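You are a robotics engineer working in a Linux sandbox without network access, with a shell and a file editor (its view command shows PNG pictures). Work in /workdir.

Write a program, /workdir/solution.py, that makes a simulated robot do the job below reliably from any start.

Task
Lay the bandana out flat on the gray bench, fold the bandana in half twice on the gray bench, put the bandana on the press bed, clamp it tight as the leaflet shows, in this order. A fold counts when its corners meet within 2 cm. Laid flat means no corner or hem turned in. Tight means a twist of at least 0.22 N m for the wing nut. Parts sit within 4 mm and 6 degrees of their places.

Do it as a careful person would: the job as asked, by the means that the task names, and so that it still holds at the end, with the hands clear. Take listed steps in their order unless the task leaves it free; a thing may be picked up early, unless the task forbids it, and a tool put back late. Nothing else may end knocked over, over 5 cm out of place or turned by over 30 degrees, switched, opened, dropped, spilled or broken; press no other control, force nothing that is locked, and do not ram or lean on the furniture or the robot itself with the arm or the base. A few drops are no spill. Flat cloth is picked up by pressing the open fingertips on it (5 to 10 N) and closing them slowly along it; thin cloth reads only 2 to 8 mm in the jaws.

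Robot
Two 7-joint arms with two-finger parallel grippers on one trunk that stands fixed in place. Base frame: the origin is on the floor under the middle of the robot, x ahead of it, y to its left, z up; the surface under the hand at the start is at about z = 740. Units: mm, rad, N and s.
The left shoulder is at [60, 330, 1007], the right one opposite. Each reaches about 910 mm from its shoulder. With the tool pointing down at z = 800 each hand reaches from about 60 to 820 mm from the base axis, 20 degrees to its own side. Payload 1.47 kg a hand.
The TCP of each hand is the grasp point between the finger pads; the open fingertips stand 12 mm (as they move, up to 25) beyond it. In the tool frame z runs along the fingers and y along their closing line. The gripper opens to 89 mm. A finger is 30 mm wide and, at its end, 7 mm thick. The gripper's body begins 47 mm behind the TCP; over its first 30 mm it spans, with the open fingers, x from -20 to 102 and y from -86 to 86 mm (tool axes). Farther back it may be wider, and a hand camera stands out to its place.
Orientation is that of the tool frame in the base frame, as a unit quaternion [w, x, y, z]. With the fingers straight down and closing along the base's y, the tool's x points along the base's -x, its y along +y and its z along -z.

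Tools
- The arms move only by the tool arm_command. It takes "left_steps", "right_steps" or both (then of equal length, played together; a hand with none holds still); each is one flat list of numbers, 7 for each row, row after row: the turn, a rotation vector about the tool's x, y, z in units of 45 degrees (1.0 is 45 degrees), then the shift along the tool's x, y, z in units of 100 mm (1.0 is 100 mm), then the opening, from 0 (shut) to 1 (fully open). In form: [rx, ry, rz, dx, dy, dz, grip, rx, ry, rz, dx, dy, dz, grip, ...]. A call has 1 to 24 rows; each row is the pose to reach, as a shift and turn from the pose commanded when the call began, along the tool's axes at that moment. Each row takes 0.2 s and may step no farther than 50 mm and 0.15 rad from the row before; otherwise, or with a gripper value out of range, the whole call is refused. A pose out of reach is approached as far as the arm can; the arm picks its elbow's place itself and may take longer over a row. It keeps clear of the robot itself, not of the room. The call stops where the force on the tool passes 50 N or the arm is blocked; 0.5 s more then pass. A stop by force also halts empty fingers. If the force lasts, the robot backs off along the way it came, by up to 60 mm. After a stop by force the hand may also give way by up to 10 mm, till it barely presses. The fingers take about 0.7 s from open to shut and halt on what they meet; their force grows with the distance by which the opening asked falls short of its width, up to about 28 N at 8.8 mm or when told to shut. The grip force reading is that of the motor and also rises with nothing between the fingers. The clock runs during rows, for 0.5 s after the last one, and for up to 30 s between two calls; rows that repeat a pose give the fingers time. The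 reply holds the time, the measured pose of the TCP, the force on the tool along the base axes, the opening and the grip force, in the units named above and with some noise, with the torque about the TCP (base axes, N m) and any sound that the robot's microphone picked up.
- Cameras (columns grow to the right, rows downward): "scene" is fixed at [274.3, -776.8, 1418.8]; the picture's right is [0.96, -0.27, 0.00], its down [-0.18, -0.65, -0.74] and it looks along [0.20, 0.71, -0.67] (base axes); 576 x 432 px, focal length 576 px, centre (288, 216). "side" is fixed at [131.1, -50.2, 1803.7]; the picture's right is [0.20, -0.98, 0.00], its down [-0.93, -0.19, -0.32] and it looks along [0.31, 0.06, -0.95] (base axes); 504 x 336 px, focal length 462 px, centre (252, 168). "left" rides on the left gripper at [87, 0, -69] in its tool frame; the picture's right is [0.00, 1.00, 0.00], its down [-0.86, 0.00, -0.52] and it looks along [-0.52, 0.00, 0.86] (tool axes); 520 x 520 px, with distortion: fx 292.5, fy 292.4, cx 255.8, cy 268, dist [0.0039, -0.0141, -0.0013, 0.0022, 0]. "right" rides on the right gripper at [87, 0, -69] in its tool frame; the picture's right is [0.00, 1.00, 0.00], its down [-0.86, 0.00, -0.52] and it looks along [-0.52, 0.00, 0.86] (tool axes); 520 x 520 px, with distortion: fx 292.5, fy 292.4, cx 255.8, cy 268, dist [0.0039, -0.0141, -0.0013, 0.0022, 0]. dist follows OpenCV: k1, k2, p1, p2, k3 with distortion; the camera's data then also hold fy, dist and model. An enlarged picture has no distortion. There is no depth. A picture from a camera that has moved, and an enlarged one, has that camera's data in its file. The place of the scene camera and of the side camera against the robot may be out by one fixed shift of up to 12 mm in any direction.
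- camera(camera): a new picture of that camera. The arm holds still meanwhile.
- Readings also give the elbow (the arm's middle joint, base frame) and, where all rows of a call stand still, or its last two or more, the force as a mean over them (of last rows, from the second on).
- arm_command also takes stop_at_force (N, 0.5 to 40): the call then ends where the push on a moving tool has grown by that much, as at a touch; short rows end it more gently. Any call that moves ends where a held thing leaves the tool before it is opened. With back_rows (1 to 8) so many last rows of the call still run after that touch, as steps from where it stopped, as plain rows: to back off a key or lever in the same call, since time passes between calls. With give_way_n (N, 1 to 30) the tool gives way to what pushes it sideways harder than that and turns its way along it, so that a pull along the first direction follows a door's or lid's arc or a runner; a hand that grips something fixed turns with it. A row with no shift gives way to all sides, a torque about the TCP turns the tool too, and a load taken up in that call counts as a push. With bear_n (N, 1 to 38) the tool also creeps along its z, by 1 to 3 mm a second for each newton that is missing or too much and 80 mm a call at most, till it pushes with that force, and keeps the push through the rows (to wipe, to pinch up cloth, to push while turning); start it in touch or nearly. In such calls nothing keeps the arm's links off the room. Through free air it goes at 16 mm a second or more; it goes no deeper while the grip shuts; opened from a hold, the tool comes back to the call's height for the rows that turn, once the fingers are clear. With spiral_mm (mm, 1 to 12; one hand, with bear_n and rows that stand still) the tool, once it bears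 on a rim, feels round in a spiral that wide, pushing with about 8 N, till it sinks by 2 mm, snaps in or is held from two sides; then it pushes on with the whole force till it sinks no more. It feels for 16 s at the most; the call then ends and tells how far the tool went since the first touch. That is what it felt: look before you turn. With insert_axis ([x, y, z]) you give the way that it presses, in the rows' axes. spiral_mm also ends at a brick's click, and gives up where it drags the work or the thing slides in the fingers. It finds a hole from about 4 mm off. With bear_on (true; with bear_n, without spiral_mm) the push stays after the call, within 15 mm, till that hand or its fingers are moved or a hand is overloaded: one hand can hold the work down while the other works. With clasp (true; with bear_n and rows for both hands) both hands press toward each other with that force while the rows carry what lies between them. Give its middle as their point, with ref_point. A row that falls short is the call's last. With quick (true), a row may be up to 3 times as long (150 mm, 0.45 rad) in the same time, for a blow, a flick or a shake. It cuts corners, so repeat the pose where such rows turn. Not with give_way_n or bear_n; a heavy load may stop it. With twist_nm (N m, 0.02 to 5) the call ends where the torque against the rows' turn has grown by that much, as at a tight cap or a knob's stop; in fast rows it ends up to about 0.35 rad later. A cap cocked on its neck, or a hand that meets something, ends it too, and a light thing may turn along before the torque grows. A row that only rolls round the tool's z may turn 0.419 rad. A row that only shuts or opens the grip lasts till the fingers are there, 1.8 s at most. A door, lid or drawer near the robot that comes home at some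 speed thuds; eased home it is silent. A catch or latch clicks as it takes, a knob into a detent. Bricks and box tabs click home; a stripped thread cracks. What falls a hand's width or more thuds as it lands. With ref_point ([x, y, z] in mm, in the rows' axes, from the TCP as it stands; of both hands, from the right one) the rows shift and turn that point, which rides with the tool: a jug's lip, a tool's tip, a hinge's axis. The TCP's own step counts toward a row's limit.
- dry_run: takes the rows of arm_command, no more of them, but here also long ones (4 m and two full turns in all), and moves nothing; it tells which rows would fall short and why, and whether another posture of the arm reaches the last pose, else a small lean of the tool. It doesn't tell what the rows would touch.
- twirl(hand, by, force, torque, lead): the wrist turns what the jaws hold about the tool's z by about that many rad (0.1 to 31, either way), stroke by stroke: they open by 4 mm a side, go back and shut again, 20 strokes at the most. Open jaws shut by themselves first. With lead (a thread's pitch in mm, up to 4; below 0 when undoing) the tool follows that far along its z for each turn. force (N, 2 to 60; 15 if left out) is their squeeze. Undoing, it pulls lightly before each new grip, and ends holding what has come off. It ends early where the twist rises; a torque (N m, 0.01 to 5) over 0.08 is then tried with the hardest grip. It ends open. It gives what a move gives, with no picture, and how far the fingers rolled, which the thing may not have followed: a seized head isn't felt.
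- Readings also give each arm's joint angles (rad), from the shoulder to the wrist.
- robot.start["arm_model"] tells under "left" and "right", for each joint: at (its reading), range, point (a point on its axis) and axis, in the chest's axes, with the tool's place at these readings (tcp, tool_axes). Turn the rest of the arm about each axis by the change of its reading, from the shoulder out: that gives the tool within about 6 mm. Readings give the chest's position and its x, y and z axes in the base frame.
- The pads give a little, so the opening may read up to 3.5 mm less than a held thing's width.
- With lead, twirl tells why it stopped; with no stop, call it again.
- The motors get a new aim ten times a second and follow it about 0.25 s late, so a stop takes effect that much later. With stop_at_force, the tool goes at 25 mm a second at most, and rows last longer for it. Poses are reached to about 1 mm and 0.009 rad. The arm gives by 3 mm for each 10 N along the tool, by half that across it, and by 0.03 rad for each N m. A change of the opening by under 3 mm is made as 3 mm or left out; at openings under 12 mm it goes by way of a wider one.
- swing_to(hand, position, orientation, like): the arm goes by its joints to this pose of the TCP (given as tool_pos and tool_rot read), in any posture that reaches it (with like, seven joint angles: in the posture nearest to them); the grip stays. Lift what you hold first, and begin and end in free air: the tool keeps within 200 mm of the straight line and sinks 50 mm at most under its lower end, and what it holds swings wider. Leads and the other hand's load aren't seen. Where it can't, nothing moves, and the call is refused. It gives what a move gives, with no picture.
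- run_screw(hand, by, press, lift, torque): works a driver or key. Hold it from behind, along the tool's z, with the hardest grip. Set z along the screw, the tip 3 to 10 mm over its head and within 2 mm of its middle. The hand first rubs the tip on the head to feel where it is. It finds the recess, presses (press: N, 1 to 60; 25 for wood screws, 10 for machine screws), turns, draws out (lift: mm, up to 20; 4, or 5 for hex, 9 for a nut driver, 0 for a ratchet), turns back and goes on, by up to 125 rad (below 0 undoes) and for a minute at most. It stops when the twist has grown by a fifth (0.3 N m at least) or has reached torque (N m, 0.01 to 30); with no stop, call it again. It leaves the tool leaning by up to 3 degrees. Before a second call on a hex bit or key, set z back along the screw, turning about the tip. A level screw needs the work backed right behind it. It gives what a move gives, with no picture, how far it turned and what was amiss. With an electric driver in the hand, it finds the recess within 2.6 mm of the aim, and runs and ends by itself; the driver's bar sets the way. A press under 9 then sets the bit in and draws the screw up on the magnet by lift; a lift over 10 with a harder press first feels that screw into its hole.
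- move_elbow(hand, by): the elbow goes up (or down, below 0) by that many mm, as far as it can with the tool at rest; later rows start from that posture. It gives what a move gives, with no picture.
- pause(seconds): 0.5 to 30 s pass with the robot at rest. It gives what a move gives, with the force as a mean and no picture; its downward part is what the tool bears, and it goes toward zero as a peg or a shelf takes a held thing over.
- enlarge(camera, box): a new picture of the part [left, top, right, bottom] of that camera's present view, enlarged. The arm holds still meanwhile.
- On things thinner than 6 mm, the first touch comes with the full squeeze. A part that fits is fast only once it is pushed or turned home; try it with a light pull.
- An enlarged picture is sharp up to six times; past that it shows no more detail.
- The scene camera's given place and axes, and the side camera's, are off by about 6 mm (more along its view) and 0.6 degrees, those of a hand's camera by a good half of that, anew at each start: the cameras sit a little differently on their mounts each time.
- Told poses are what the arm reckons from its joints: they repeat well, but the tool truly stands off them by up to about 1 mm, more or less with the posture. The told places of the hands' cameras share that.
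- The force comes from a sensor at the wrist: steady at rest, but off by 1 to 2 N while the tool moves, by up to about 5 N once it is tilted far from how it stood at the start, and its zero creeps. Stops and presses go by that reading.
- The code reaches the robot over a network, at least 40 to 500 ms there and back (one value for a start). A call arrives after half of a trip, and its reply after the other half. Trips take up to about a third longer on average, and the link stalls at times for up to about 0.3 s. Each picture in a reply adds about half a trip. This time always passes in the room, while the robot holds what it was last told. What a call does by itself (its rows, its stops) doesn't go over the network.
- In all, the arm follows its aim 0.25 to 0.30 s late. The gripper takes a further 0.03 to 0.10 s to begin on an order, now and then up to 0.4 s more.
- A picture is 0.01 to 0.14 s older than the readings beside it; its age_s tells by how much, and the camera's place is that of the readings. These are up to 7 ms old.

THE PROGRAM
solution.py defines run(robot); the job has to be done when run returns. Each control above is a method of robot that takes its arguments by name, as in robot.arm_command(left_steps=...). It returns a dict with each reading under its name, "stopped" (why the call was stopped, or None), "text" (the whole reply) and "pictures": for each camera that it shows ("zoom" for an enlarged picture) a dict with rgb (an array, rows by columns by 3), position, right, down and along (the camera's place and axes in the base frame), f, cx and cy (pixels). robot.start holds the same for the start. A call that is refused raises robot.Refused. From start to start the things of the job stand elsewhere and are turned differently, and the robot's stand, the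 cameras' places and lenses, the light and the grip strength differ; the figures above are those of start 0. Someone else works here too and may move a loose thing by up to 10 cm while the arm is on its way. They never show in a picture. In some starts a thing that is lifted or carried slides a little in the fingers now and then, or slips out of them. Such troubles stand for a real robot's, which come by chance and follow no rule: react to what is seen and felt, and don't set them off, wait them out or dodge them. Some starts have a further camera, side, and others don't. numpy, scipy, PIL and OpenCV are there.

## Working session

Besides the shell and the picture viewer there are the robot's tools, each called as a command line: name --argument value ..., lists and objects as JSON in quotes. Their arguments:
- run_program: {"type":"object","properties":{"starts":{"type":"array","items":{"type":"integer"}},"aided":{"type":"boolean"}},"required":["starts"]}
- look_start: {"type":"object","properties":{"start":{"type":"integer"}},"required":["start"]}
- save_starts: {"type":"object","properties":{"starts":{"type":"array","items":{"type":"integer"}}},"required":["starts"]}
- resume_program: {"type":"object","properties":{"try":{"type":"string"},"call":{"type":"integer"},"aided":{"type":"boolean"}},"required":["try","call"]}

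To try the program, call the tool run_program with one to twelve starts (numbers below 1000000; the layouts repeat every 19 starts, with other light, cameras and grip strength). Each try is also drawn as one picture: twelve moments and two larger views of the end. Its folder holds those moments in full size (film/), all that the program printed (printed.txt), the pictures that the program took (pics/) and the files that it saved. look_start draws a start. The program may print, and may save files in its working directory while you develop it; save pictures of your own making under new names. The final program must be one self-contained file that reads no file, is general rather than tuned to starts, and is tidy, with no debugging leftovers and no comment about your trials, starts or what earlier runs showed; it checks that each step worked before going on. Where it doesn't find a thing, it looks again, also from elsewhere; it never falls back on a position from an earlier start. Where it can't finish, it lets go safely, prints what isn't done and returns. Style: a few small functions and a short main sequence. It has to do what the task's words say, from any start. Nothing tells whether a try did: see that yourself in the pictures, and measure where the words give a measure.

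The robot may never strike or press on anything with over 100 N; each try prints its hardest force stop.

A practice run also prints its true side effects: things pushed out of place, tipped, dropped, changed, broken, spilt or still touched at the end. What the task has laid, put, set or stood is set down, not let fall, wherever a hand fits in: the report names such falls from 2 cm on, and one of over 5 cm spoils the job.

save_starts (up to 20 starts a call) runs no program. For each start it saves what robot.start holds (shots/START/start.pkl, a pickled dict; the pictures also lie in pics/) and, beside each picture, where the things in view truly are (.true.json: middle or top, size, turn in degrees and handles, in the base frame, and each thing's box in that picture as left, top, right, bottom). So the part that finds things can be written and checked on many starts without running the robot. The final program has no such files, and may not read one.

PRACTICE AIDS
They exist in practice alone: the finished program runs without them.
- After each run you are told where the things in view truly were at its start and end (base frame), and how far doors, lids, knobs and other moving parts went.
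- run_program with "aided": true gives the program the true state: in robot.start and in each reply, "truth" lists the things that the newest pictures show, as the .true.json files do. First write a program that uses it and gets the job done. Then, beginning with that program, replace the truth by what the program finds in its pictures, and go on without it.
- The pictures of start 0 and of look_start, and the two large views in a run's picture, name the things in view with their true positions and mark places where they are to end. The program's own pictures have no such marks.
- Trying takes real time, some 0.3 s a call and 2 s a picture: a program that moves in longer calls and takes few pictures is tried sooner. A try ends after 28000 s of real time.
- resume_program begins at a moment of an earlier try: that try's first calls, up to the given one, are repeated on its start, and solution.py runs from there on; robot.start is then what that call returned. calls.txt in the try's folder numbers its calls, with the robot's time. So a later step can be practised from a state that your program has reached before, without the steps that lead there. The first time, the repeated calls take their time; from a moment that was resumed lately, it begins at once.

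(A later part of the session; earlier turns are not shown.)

```bash
cd /workdir && head -c 29000 src/c_cloth.py
```

```text
# ---------------------------------------------------------------- seeing the cloth

def find_press(arms):
    """Looks for the blue bed; returns about where its two studs are."""
    for spot in ((480, -235), (440, -50), (400, -450)):
        arms.go('right', view_pose(spot, 490, -180))
        plan = Plan(arms.picture('right'), spot, 420, BED)
        lit = plan.seen & (plan.light > 0.3 * np.percentile(plan.light[plan.seen], 80))
        blue = morph(lit & (plan.warmth < np.median(plan.warmth[lit]) - 0.25), cv2.MORPH_OPEN, 5)
        for outline in plan.outlines(blue) + plan.outlines(morph(blue, cv2.MORPH_CLOSE, 45)):
            middle, length, width, angle = box_of(outline)
            if abs(length - 320) < 25 and abs(width - 230) < 25:
                return [middle + s * STUDS_APART / 2 * way(nearest(angle, 0)) for s in (-1, 1)]
    raise Trouble('the press is not to be seen')


def cloth_mask(plan, region, bench):
    """What is warmer and lighter than the bare bench in a region, or glares."""
    bare = region & plan.seen & (plan.rgb[..., 0] < 240) & (abs(plan.warmth - bench) < 0.05)
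    lighter = np.log(plan.light / np.median(plan.light[bare]))
    warm = (plan.warmth - np.median(plan.warmth[bare]) + 0.17 * np.maximum(lighter, -0.2) > 0.062) & (lighter > -0.6)
    return morph(plan.seen & (warm | (plan.rgb[..., 0] > 248)), cv2.MORPH_OPEN, 3)


class Yard:
    """The free part of the bench beside the press, where the cloth is worked."""

    def __init__(self, arms, press):
        self.arms, self.press = arms, press
        self.middle = np.array([np.clip(press[0] - 15, 430, 510), press[1] + 310])
        self.taken, self.held = None, [press]

    def rest(self, h):
        return pose(self.middle + [-40, 310 * SIDE[h]], 960, 270 * SIDE[h], WIDE)

    def has_room(self, h, p):
        """Whether the hand reaches a pose upright and keeps off the press's studs."""
        studs = (np.array([[x, 0, 0] for x in (-140, 140)]) + np.r_[self.press - p[:2], 0]) @ axes(p)
        return abs(self.arms.chain[h].leaning(p)[4:6]).max() < 7 and not ((abs(studs[:, 0] - 42) < 82) & (abs(studs[:, 1]) < 85)).any()

    def survey(self, plan, others, light):
        """Notes what else is cloth-coloured, and how far the free bench goes toward the robot and away from it."""
        self.taken = morph(morph(others, cv2.MORPH_CLOSE, 15), cv2.MORPH_DILATE, 9)
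        strip, x = abs(plan.grid[:, 0, 1] - self.middle[1]) < 170, plan.grid[0, :, 0]
        free = ((plan.light[strip] > 0.5 * light).mean(axis=0) > 0.5) & (self.taken[strip].sum(axis=0) < 10)
        self.edge = max(x[~free & (x < self.middle[0] - 150)], default=x[0])
        self.near = max(self.edge + 10, 240)
        self.far = min([*x[~free & (x > self.middle[0] + 150)] - 4, self.near + 440, 700])
        log('free', self.edge, self.near, self.far, self.press)

    def look(self):
        """The cloth's outline."""
        arms = self.arms
        arms.travel({'left': view_pose(self.middle, 520, 180), 'right': self.rest('right')})
        arms.straighten()
        plan = Plan(arms.picture('left'), self.middle, 320)
        inner = (abs(plan.grid - self.middle) < 185).all(axis=2) & plan.seen
        if self.taken is None:
            self.bench = np.percentile(plan.warmth[inner & (plan.rgb[..., 0] < 240)], 20)
            mask = cloth_mask(plan, inner, self.bench)
            outline = max(plan.outlines(mask), key=lambda o: (plan.fill(o) & inner).sum())
            self.survey(plan, mask & ~plan.fill(outline), np.median(plan.light[inner]))
        free = ~self.taken & (plan.grid[..., 0] > self.edge + 5) & (abs(plan.grid - self.middle) < [260, 200]).all(axis=2)
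        outline = max(plan.outlines(cloth_mask(plan, free, self.bench) & ~self.taken), key=lambda o: (plan.fill(o) & inner).sum())
        near = morph(plan.fill(outline), cv2.MORPH_DILATE, 13) & ~self.taken
        plan = Plan(arms.close_up('left', np.c_[outline, np.full(len(outline), BENCH)], 14), self.middle, 320)
        self.plan = plan
        return even(plan.outlines(cloth_mask(plan, free & ~near, self.bench) & near)[0])


def even(outline):
    """An outline smoothed, anticlockwise, with a point every millimetre."""
    if cv2.contourArea(np.float32(outline), True) < 0:
        outline = outline[::-1]
    ring = np.mean([np.roll(outline, k, axis=0) for k in range(-2, 3)], axis=0)
    ring = np.vstack([ring, ring[:1]])
    run = np.r_[0, np.cumsum(np.linalg.norm(np.diff(ring, axis=0), axis=1))]
    return np.stack([np.interp(np.arange(0, run[-1]), run, ring[:, k]) for k in (0, 1)], axis=1)


class Corner:
    """A pointed place of an outline, rated by how much it looks like one of the cloth's own corners."""

    def __init__(self, outline, i):
        arms = [outline[(i + s * np.arange(len(outline) // 2)) % len(outline)] for s in (1, -1)]
        self.edges = [unit(a[18:26].mean(0) - a[4:10].mean(0)) for a in arms]
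        bases = [a[4:26].mean(0) for a in arms]
        self.angle = np.degrees(np.arccos(np.clip(self.edges[0] @ self.edges[1], -1, 1)))
        self.inward = unit(self.edges[0] + self.edges[1])
        self.xy, self.index = outline[i], i
        try:
            tip = bases[0] + self.edges[0] * np.linalg.solve(np.c_[self.edges[0], -self.edges[1]], bases[1] - bases[0])[0]
        except np.linalg.LinAlgError:
            tip = self.xy - 50 * self.inward
        self.blunt = norm(tip - self.xy) * np.sin(np.radians(self.angle / 2))
        self.straight = [straight_length(a) for a in arms]
        square = fade(abs(self.angle - 90), 7, 25) * fade(self.blunt, 2, 6) * (1 - 0.7 * fade(min(self.straight), 25, 80))
        self.score = max(square, 0.5 * fade(self.angle, 65, 100))


def fade(value, full, none):
    return float(np.clip((none - value) / (none - full), 0, 1))


def straight_length(points):
    for n in range(15, len(points), 5):
        part = points[4:n] - points[4]
        along = unit(part[-1])
        if abs(part @ [along[1], -along[0]]).max() > 1.5 + 0.025 * n:
            return n - 5
    return len(points)


class Sheet:
    """An outline taken as a rectangle: where its straight edges would meet, and how far it stays behind them."""

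    def __init__(self, outline):
        self.outline, (self.middle, self.length, self.width, self.angle) = outline, box_of(outline)
        along, across = way(self.angle) * self.length / 2, way(self.angle + 90) * self.width / 2
        tips = self.middle + np.array([along + across, across - along, -along - across, along - across])
        self.corners = np.array([self.meeting(tips[k], tips[k - 1], tips[k - 3]) for k in range(4)])
        self.short = np.array([np.linalg.norm(outline - c, axis=1).min() for c in self.corners])
        edges = list(zip(self.corners, np.roll(self.corners, -1, axis=0)))
        self.sides = np.array([norm(b - a) for a, b in edges])
        self.skew = abs(norm(self.corners[0] - self.corners[2]) - norm(self.corners[1] - self.corners[3]))
        self.wave = max(np.linalg.norm(outline - a - (b - a) * k, axis=1).min() for a, b in edges for k in np.linspace(0.15, 0.85, 15))
        log('SHEET box %.0f %.0f area %.3f' % (self.length, self.width, area(outline) / CLOTH ** 2), 'short', self.short.round(), 'sides', self.sides.round(), 'skew %.0f wave %.0f' % (self.skew, self.wave))

    def meeting(self, tip, *others):
        frame = np.array([unit(other - tip) for other in others])
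        local, lines = (self.outline - tip) @ frame.T, []
        for k in (0, 1):
            edge = local[(local[:, k] > 42) & (local[:, k] < 120) & (local[:, 1 - k] < 40)]
            lines.append(np.polyfit(edge[:, k], edge[:, 1 - k], 1) if len(edge) > 40 else np.zeros(2))
        return tip + np.linalg.lstsq([[-lines[0][0], 1], [1, -lines[1][0]]], [lines[0][1], lines[1][1]], rcond=None)[0] @ frame

    def is_flat(self):
        return self.sides.min() > CLOTH - 12 and np.ptp(self.sides) < 16 and self.short.max() < 8 and self.skew < 15 and self.wave < 13

    def frame(self, direction):
        """The middles of the two edges that run this way, the left one first."""
        along = way(nearest(self.angle, direction, 90))
        across = np.array([-along[1], along[0]])
        x, y = ((self.outline - self.middle) @ np.c_[along, across]).T
        ends, sides = x[abs(y) < 0.33 * np.ptp(y)], y[abs(x) < 35]
        middle = self.middle + along * (np.median(ends[ends > 0]) + np.median(ends[ends < 0])) / 2
        return middle + across * np.median(sides[sides > 0]), middle + across * np.median(sides[sides < 0])


def corners_of(outline):
    ahead, back = np.roll(outline, -12, axis=0) - outline, outline - np.roll(outline, 12, axis=0)
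    bend = np.degrees(np.arctan2(back[:, 0] * ahead[:, 1] - back[:, 1] * ahead[:, 0], (back * ahead).sum(1)))
    peak = np.max([np.roll(bend, k) for k in range(-12, 13)], axis=0)
    return sorted((Corner(outline, i) for i in np.flatnonzero((bend == peak) & (bend > 42))), key=lambda c: -c.score)


# ---------------------------------------------------------------- handling the cloth

def yaws_along(arms, h, xy, direction):
    """The yaws along a direction that the wrist can take at a place."""
    low, high = arms.yaw_range(h, xy)
    return [y for y in nearest(direction, (low + high) / 2) + np.array([-180, 0, 180]) if low < y < high]


def pinch(arms, goals, centre, floor=BENCH):
    """Presses open fingertips on the cloth and shuts them along it; tells whether all these hands hold it."""
    arms.travel({h: but(p, z=floor + 110) for h, p in goals.items()}, {h: but(p, z=floor + 18) for h, p in goals.items()})
    for attempt in range(4):
        arms.travel({h: but(p, z=floor + 1) for h, p in goals.items()}, stop_at_force=8)
        arms.play([{h: but(arms.at[h], grip=p[6] * k) for h, p in goals.items()} for k in np.linspace(1, 0, 7)], bear_n=6 + attempt)
        log('PINCH', attempt, [(round(p[6]), arms.width[h], arms.at[h][4:6].round().tolist()) for h, p in goals.items()])
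        goals = {h: but(p, xy=p[:2] + 6 * unit(centre - p[:2]), grip=min(p[6] + 8, 60)) for h, p in goals.items() if h not in holding(arms, goals)}
        if not goals:
            return True
        arms.travel({h: but(arms.at[h], dz=15) for h in goals}, *3 * [{h: but(p, z=arms.at[h][2] + 15) for h, p in goals.items()}])
    return False


def holding(arms, hands):
    return [h for h in hands if arms.width[h] > 0.9]


def let_go(arms, hands, grip=30.0):
    opened = {h: but(arms.at[h], grip=grip) for h in hands}
    arms.travel(opened, opened, opened, {h: but(p, z=max(p[2], BENCH + 130)) for h, p in opened.items()})


def shake(arms, poses):
    arms.travel(*({h: but(p, xy=p[:2] + [dx, 0], dz=dz) for h, p in poses.items()} for dx, dz in ((45, 15), (-45, 0), (45, 15), (-45, 0), (0, 0))),
                step=130, turn=15, quick=True)


def trail(yard, h):
    """Hangs the cloth from the hand that holds it and lays it out lengthwise."""
    arms, mirror, yaw = yard.arms, np.array([1, SIDE[h]]), 135 * SIDE[h]
    start, end = yard.middle + mirror * [-140, 140], yard.middle + mirror * [135, -125]
    top = pose(start + mirror * [25, -25], BENCH + 440, yaw, 0)
    arms.go(h, but(arms.at[h], dz=60), top, step=45)
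    shake(arms, {h: top})
    arms.go(h, top, but(top, xy=start, dz=-10), pose(start + mirror * [45, -45], BENCH + 365, yaw, 0), pose(end, BENCH + 8, yaw, 0), step=35)
    let_go(arms, [h])


def drag_out(yard, outline, corners):
    arms = yard.arms
    for c in sorted(corners, key=lambda c: -norm(c.xy - outline.mean(0)) - 20 * c.score):
        xy = c.xy + 24 * c.inward
        grips = [pose(xy, BENCH, y, 44) for y in yaws_along(arms, 'left', xy, heading(c.inward))]
        for grip in sorted(grips, key=lambda p: abs(p[3] - 200)):
            if yard.has_room('left', grip):
                return trail(yard, 'left') if pinch(arms, {'left': grip}, outline.mean(0)) else let_go(arms, ['left'])


def side_by_side(middle, span, direction, z, yaws):
    return {h: pose(middle + SIDE[h] * span / 2 * way(direction), z, yaws[h], 0) for h in HANDS}


def grips_for(yard, places, ridges, opening=44):
    """Poses for pinching two places at once, with the most room between the arms; None if there is too little."""
    arms, options = yard.arms, []
    for order in ((0, 1), (1, 0)):
        direction = nearest(heading(places[order[0]] - places[order[1]]), 90, 360)
        if not -25 < direction < 205:
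            continue
        choices = [[pose(places[k], BENCH, y, opening) for y in yaws_along(arms, h, places[k], ridges[k])
                    if abs(y - direction + 90 - 180 * SIDE[h]) < 160] for h, k in zip(HANDS, order)]
        for left, right in ((a, b) for a in choices[0] for b in choices[1]):
            if yard.has_room('left', left) and yard.has_room('right', right):
                grips = {'left': left, 'right': right}
                outward = (way(right[3]) - way(left[3])) @ unit(left[:2] - right[:2])
                lean = sum(abs(arms.chain[h].leaning(p)[4:6]) @ [3, 20] for h, p in grips.items())
                options.append((min(arms.gap(grips), 60) + 10 * outward - lean, arms.gap(grips), grips))
    options = [o for o in options if o[1] > 5]
    return max(options, key=lambda o: o[0])[2] if options else None


def spread(yard, grips, centre, crosswise):
    """Pinches two places, pulls the cloth taut between them and lays it down."""
    arms = yard.arms
    if not pinch(arms, grips, centre):
        return let_go(arms, HANDS)
    line = grips['left'][:2] - grips['right'][:2]
    middle, span, direction = (grips['left'][:2] + grips['right'][:2]) / 2, norm(line), nearest(heading(line), 90, 360)
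    ahead = np.array([1 if (middle - centre) @ way(direction - 90) > -15 else -1, 0])
    yaws = {h: SIDE[h] * min([180] if crosswise else [90, 270], key=lambda y: abs(SIDE[h] * y - 90 - grips[h][3] + direction)) for h in HANDS}
    hang, high = yard.middle - 60 * ahead, BENCH + 365
    legs = [side_by_side(middle + (hang - middle) * k, span - 15, direction + (90 - direction) * k, BENCH + 60 + (high - BENCH - 60) * k,
                         {h: grips[h][3] + (yaws[h] - grips[h][3]) * k for h in HANDS}) for k in (0, 0.33, 0.67, 1)]
    log('gaps', [round(arms.gap(l)) for l in legs], yaws, ahead)
    arms.travel(*legs)
    arms.travel(side_by_side(hang, 430, 90, high, yaws), stop_at_force=1.5)
    span = norm(arms.at['left'][:2] - arms.at['right'][:2]) - 4
    log('span', span)
    shake(arms, side_by_side(hang, span - 8, 90, high, yaws))
    held = holding(arms, HANDS)
    if len(held) < 2:
        arms.travel({h: yard.rest(h) for h in HANDS if h not in held})
        return held and trail(yard, held[0])
    lay_down(yard, span, yaws, ahead[0], crosswise)


def lay_down(yard, span, yaws, sign, crosswise):
    """Draws the hanging cloth out over the bench, away from the robot or toward it, and smooths the pinches out."""
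    arms, skew = yard.arms, np.degrees(np.arccos(min(1, 340 / span)))
    first = max(yard.edge - 50, 205) if sign > 0 else yard.far
    length = abs((yard.far if sign > 0 else yard.near) - first) - 32 - span / 2 * np.sin(np.radians(skew))

    def at(x, z, grip=0.0, lean=0.0):
        poses = side_by_side(np.array([first + sign * x, yard.middle[1]]), span + grip * crosswise, 90 - skew * np.clip(x / length * 1.3 - 0.3, 0, 1), BENCH + z, yaws)
        return {h: but(p, grip=grip, roll=lean * sign * way(p[3] + 90)[0], tilt=lean * min(sign * way(p[3])[0], 0)) for h, p in poses.items()}
    high, lean = min(330, length + 20), VAR['P'] == 1
    end = [at(length - 22, 20, 0, 15), at(length - 10, 5, 0, 15)] if crosswise else [at(length - 27, 22, 0, 28 * lean), at(length - 45, 4, 0, 28 * lean), at(length - 45, 3)]
    arms.travel(at(0, high), at(0, high - 15), at(0, high - 30), at(20, high - 70), at(high - 110, 65), *end, step=28)
    z = np.mean([arms.at[h][2] for h in HANDS]) - BENCH
    arms.play([at(length - 10, z, 52 * k, 15) if crosswise else at(length - 45 + 45 * k, z, 50 * k) for k in np.linspace(0, 1, 7)], bear_n=3)
    arms.travel({h: but(arms.at[h], dz=130) for h in HANDS})
    yard.held = [arms.at[h][:2] for h in HANDS]
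    log('LAID', VAR['P'], crosswise, sign, round(span))


def stroke(arms, h, place, inward, yaw, openings, slope, force):
    """Rests the inner fingertip on the cloth and moves the outer one, which a slope over 0 puts lower, to it or away from it."""
    def at(opening, z):
        z -= rise(opening) + opening / 2 * np.sin(np.radians(slope))
        return pose(place - inward * max(opening, 8) / 2, z, yaw, opening, 0, slope * np.sign(inward @ way(yaw + 90)))
    if arms.at[h][2] > BED + 40:
        arms.go(h, at(openings[0], BENCH + 110), at(openings[0], BENCH + 22))
    arms.go(h, at(openings[0], BENCH - 6), step=2.5, stop_at_force=3)
    z = arms.at[h][2] - at(openings[0], 0)[2]
    arms.play([{h: at(opening, z)} for opening in (openings[0], *openings, openings[-1])], bear_n=force)
    log('STROKE', h, 'touch %.1f' % z, arms.at[h], arms.width[h], arms.force[h])


def plough(yard, sheet, k):
    """Turns out a corner that is folded onto the cloth: one finger holds the cloth behind the flap, the other sweeps it over."""
    arms, inward, depth = yard.arms, unit(sheet.middle - sheet.corners[k]), 2 * sheet.short[k] + 20
    place = sheet.corners[k] + depth * inward
    for h in sorted(HANDS, key=lambda h: -SIDE[h] * (place[1] - yard.middle[1])):
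        for yaw in sorted(yaws_along(arms, h, place, heading(inward) + 90), key=lambda y: abs(y - 180 * SIDE[h])):
            if yard.has_room(h, pose(place - 20 * inward, BENCH, yaw, 0)):
                other = HANDS[h == 'left']
                arms.travel({other: yard.rest(other)})
                stroke(arms, h, place, inward, yaw, np.linspace(0, min(depth, 85), 10), -2, 4)
                return arms.go(h, but(arms.at[h], dz=130))


def pairs_of(outline, corners, held):
    """Pairs of corners to lift the cloth by, each with how much the edge between them looks like a hem; the best first."""
    found = []
    for a, b in ((a, b) for a in corners for b in corners if norm(a.xy - b.xy) > 215):
        length, along = norm(b.xy - a.xy), unit(b.xy - a.xy)
        edge = outline[np.arange(a.index, a.index + (b.index - a.index) % len(outline)) % len(outline)]
        bulge = np.percentile(abs((edge - a.xy) @ [along[1], -along[0]]), 85)
        hem = fade(bulge, 3, 40) * fade(length, CLOTH + 12, CLOTH + 60) * (1 - 0.6 * fade(length, CLOTH - 80, CLOTH - 15))
        again = all(min(norm(c.xy - xy) for xy in held) < 55 for c in (a, b))
        score = hem * (0.6 + a.score + b.score) + 0.2 * fade(abs(length - CLOTH), 30, 150) * (0.5 + a.score + b.score) + 0.1 * abs(along[1])
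        opposite = all(min(norm(c.xy - xy) for xy in held) > 200 for c in (a, b)) and area(outline) > 0.8 * CLOTH ** 2
        found.append((score * (0.4 if again else 1.5 if opposite else 1), hem, a, b))
    return sorted(found, key=lambda f: -f[0])


def pair_grips(yard, hem, a, b):
    along = unit(b.xy - a.xy)
    inside = np.array([-along[1], along[0]])
    if VAR['P'] == 2 and hem > 0.4 and min(a.angle, b.angle) > 70:
        grips = grips_for(yard, [a.xy + 28 * along + 17 * inside, b.xy - 28 * along + 17 * inside], 2 * [heading(inside)])
        if grips:
            return grips, True
    places, ridges = [], []
    for c, s in ((a, 1), (b, -1)):
        square = hem > 0.2 and c.angle > 70
        places.append(c.xy + (17 * s * along + 28 * inside if square else 24 * c.inward))
        ridges.append(heading(along if square or c.angle > 100 else c.inward))
    grips = grips_for(yard, places, ridges)
    return grips and (grips, False)


def lay_flat(yard):
    """Spreads the cloth by ever better corners till its outline is a full square."""
    arms, areas, ploughed = yard.arms, [], False
    for _ in range(20):
        outline = yard.look()
        sheet, corners = Sheet(outline), corners_of(outline)
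        corner_log('look', arms.robot); log('FLAT', sheet.is_flat())
        if sheet.is_flat() and sum(a > 0.8 for a in areas) >= 3:
            show_cloth(yard, outline, corners)
            return sheet
        areas.append(area(outline) / CLOTH ** 2)
        stuck = len(areas) > 3 and max(areas[-3:]) < min(max(areas[:-3]) + 0.02, 0.7)
        pairs = pairs_of(outline, corners, yard.held) if areas[-1] > 0.24 and not stuck else []
        grips = next(filter(None, (pair_grips(yard, *pair[1:]) for pair in pairs)), None)
        yard.how = 'P%d' % VAR['P'] + 'F' * int(sheet.is_flat()); show_cloth(yard, outline, corners, grips and grips[0])
        if grips:
            spread(yard, grips[0], outline.mean(0), grips[1])
        else:
            areas = []
            drag_out(yard, outline, corners)
    raise Trouble('the bandana does not lie flat')


def lay_folded(yard, span, direction, yaws, start, ahead, path, release=True):
    """Draws the doubled cloth, which hangs from both hands, out over the bench and lets go; the path holds way, height and lean."""
    def at(x, z, lean, grip=0.0):
        poses = side_by_side(start + x * ahead, span, direction, BENCH + z, yaws)
        return {h: but(p, grip=grip, roll=lean * np.sign(way(p[3] - 90) @ ahead)) for h, p in poses.items()}
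    arms, (x, z, lean) = yard.arms, path[-1]
    arms.travel(at(120, path[0][1] + 10, 15), at(*path[0]), step=25)
    log('held', arms.width); arms.picture('left', (106, 100, 406, 400)); corner_log('hang', arms.robot); log('hands', arms.at['left'], arms.at['right'])
    arms.travel(*(at(*point) for point in path[1:]), at(*path[-1]), step=26)
    arms.picture('left', (106, 100, 406, 400)); corner_log('laid' if release is True else 'x' + release, arms.robot); log('hands', arms.at['left'], arms.at['right'])
    if release is not True:
        return arms.travel(at(x - 60, 170, 15), step=28)
    arms.travel(*3 * [at(x, z, lean, 24)], at(x + 25, 65, lean - 5, 24), at(x + 25, 130, 0, 24), step=28)
    yard.held = [p[:2] for p in at(x, z, 0).values()]


def fold_once(yard, flat):
    """Lifts the cloth by its middle line, so that the halves hang together, and lays it down with the fold toward the press."""
    arms, (near, far) = yard.arms, flat.frame(90)
    along = unit(far - near)
    grips = grips_for(yard, [near + 21 * along, far - 21 * along], 2 * [heading(along)], 48)
    show_cloth(yard, flat.outline, (), grips)
    if not grips or not pinch(arms, grips, flat.middle) or max(arms.width.values()) > 5:
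        raise Trouble('the bandana cannot be lifted for the first fold')
    line = grips['left'][:2] - grips['right'][:2]
    direction = nearest(heading(line), 90, 360)
    square = 180 * round(direction / 180)
    arms.travel({h: but(arms.at[h], z=BENCH + 190, grip=0) for h in HANDS}, step=25)
    lay_folded(yard, norm(line), square, {h: grips[h][3] + square - direction for h in HANDS}, yard.middle + [0, 165], way(-90),
               [(0, 177, 25), (10, 162, 25), (100, 135, 25), (205, 50, 20), (248, 18, 15), (275, 9, 15)])
    sheet = Sheet(yard.look())
    corner_log('fold1', arms.robot); show_cloth(yard, sheet.outline)
    size = flat.sides.mean()
    if abs(sheet.length - size - 3) > 15 or abs(sheet.width - size / 2) > 13:
        raise Trouble('the first fold is not true')
    return sheet


def fold_again(yard, sheet):
    """The right hand lifts the middle of the fold, which raises a ridge of both layers between the left fingers; then as before."""
    arms, (hem, spine) = yard.arms, np.array(sheet.frame(0)) - [2, 0]
    out, tilt = unit(hem - spine), 20

    def guide(opening, inset):
        return pose(hem - out * inset, BENCH + 5 + tilt / 4 - rise(opening), nearest(heading(out), 270), opening, tilt)
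    arms.travel({'left': but(guide(64, -60), dz=150)})
    if not pinch(arms, {'right': pose(spine + 16 * out, BENCH, nearest(heading(out), -270), 52)}, hem):
        raise Trouble('the bandana cannot be lifted for the second fold')
    arms.go('left', but(guide(64, 12), dz=60), guide(64, 12), step=20)
    low = but(arms.at['right'], grip=0)
    arms.play([{'left': guide(64 - 24 * k, 12 + 12 * k), 'right': but(low, dz=90 * k)} for k in np.linspace(0, 1, 12)])
    for lift in (105, 120, None):
        arms.play([{'left': guide(opening, 24)} for opening in (*np.linspace(40, 0, 6), 0)])
        log('RESULT', arms.width, arms.force['left']); arms.picture('left', (106, 100, 406, 400)); corner_log('shut', arms.robot)
        if arms.width['left'] < 7 or not lift:
            break
        arms.play([{'left': guide(40, 24), 'right': but(low, dz=lift - k)} for k in (15, 15, 10, 5, 0)])
    yaws, middle, span = {h: 270 * SIDE[h] for h in HANDS}, (hem + spine) / 2, norm(hem - spine) - 40
    arms.travel(side_by_side(middle, span, 90, BENCH + 110, yaws), side_by_side(middle, span, 90, BENCH + 160, yaws), step=25)
    arms.travel(side_by_side(middle, span + 40, 90, BENCH + 160, yaws), stop_at_force=1.5, step=3)
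    log('SPAN', span, norm(arms.at['left'][:2] - arms.at['right'][:2]), arms.width)
    span = norm(arms.at['left'][:2] - arms.at['right'][:2]) - 3
    gap = min(yard.edge - 175, 55)
    lay_folded(yard, span, 90, yaws, np.array([yard.edge, yard.press[1] + 255]), way(0),
               [(-gap, 168, 30), (-gap, 120, 30), (5 - gap, 62, 30), (-8, 30, 30), (40, 20, 35), (150, 14, 35), (175, 10, 35)])
    sheet = Sheet(yard.look())
    corner_log('fold2', arms.robot); show_cloth(yard, sheet.outline)
    if sheet.length > 195 or sheet.width < 140:
        raise Trouble('the second fold is not true')
    return sheet


def put_on_bed(yard, sheet):
    """Takes the closed corner, where all four layers join, and tows the cloth up onto the bed."""
    arms, inward = yard.arms, way(nearest(sheet.angle + 45, 130, 90))
    nose = sheet.middle + inward * ((sheet.outline - sheet.middle) @ inward).min()
    place, bearing = nose + 34 * inward, heading(inward)
    arms.travel({'left': yard.rest('left')})
    stroke(arms, 'right', place, inward, bearing - 270, np.linspace(42, 0, 12), 8, 5)
    arms.go('right', but(arms.at['right'], dz=14, roll=0, grip=0), step=5)
    arms.picture('right', (106, 100, 406, 400)); corner_log('bitten', arms.robot); log('BITE', arms.width['right'])
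    if not holding(arms, ['right']):
        raise Trouble('the folded bandana cannot be gripped')
    start = arms.at['right'][:2]
    end = yard.press - 84 * unit(start - yard.press + [-28, 79])
    back = heading(start - end)
    path = [pose(start + (end - start) * k, BED + 14, back + (bearing - back) * np.exp(-3 * k) - 270, 0) for k in np.linspace(0.05, 1, 14)]
    arms.go('right', *path, step=24)
    stroke(arms, 'right', end, way(back), path[-1][3], np.linspace(arms.width['right'], 46, 9), 4, 3)
    arms.go('right', but(arms.at['right'], dz=100), view_pose(yard.press, 400, -180))
    plan = Plan(arms.picture('right', (60, 0, 460, 400)), yard.press, 200, BED + 4)
    corner_log('bed', arms.robot); dump('c%03d' % arms.robot.n, plan.rgb); log('press', yard.press, back)


def let_down(arms):
    """Lowers what the hands hold of the cloth, and opens them."""
    low = {h: but(arms.at[h], z=BENCH + 40) for h in holding(arms, HANDS) if arms.at[h][6] == 0 and arms.at[h][2] > BENCH + 40}
    if low:
        arms.travel(low, stop_at_force=8)
    let_go(arms, HANDS)


def fold_bandana(yard):
    try:
        put_on_bed(yard, fold_again(yard, fold_once(yard, lay_flat(yard))))
    except Trouble:
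        let_down(yard.arms)
        raise
```

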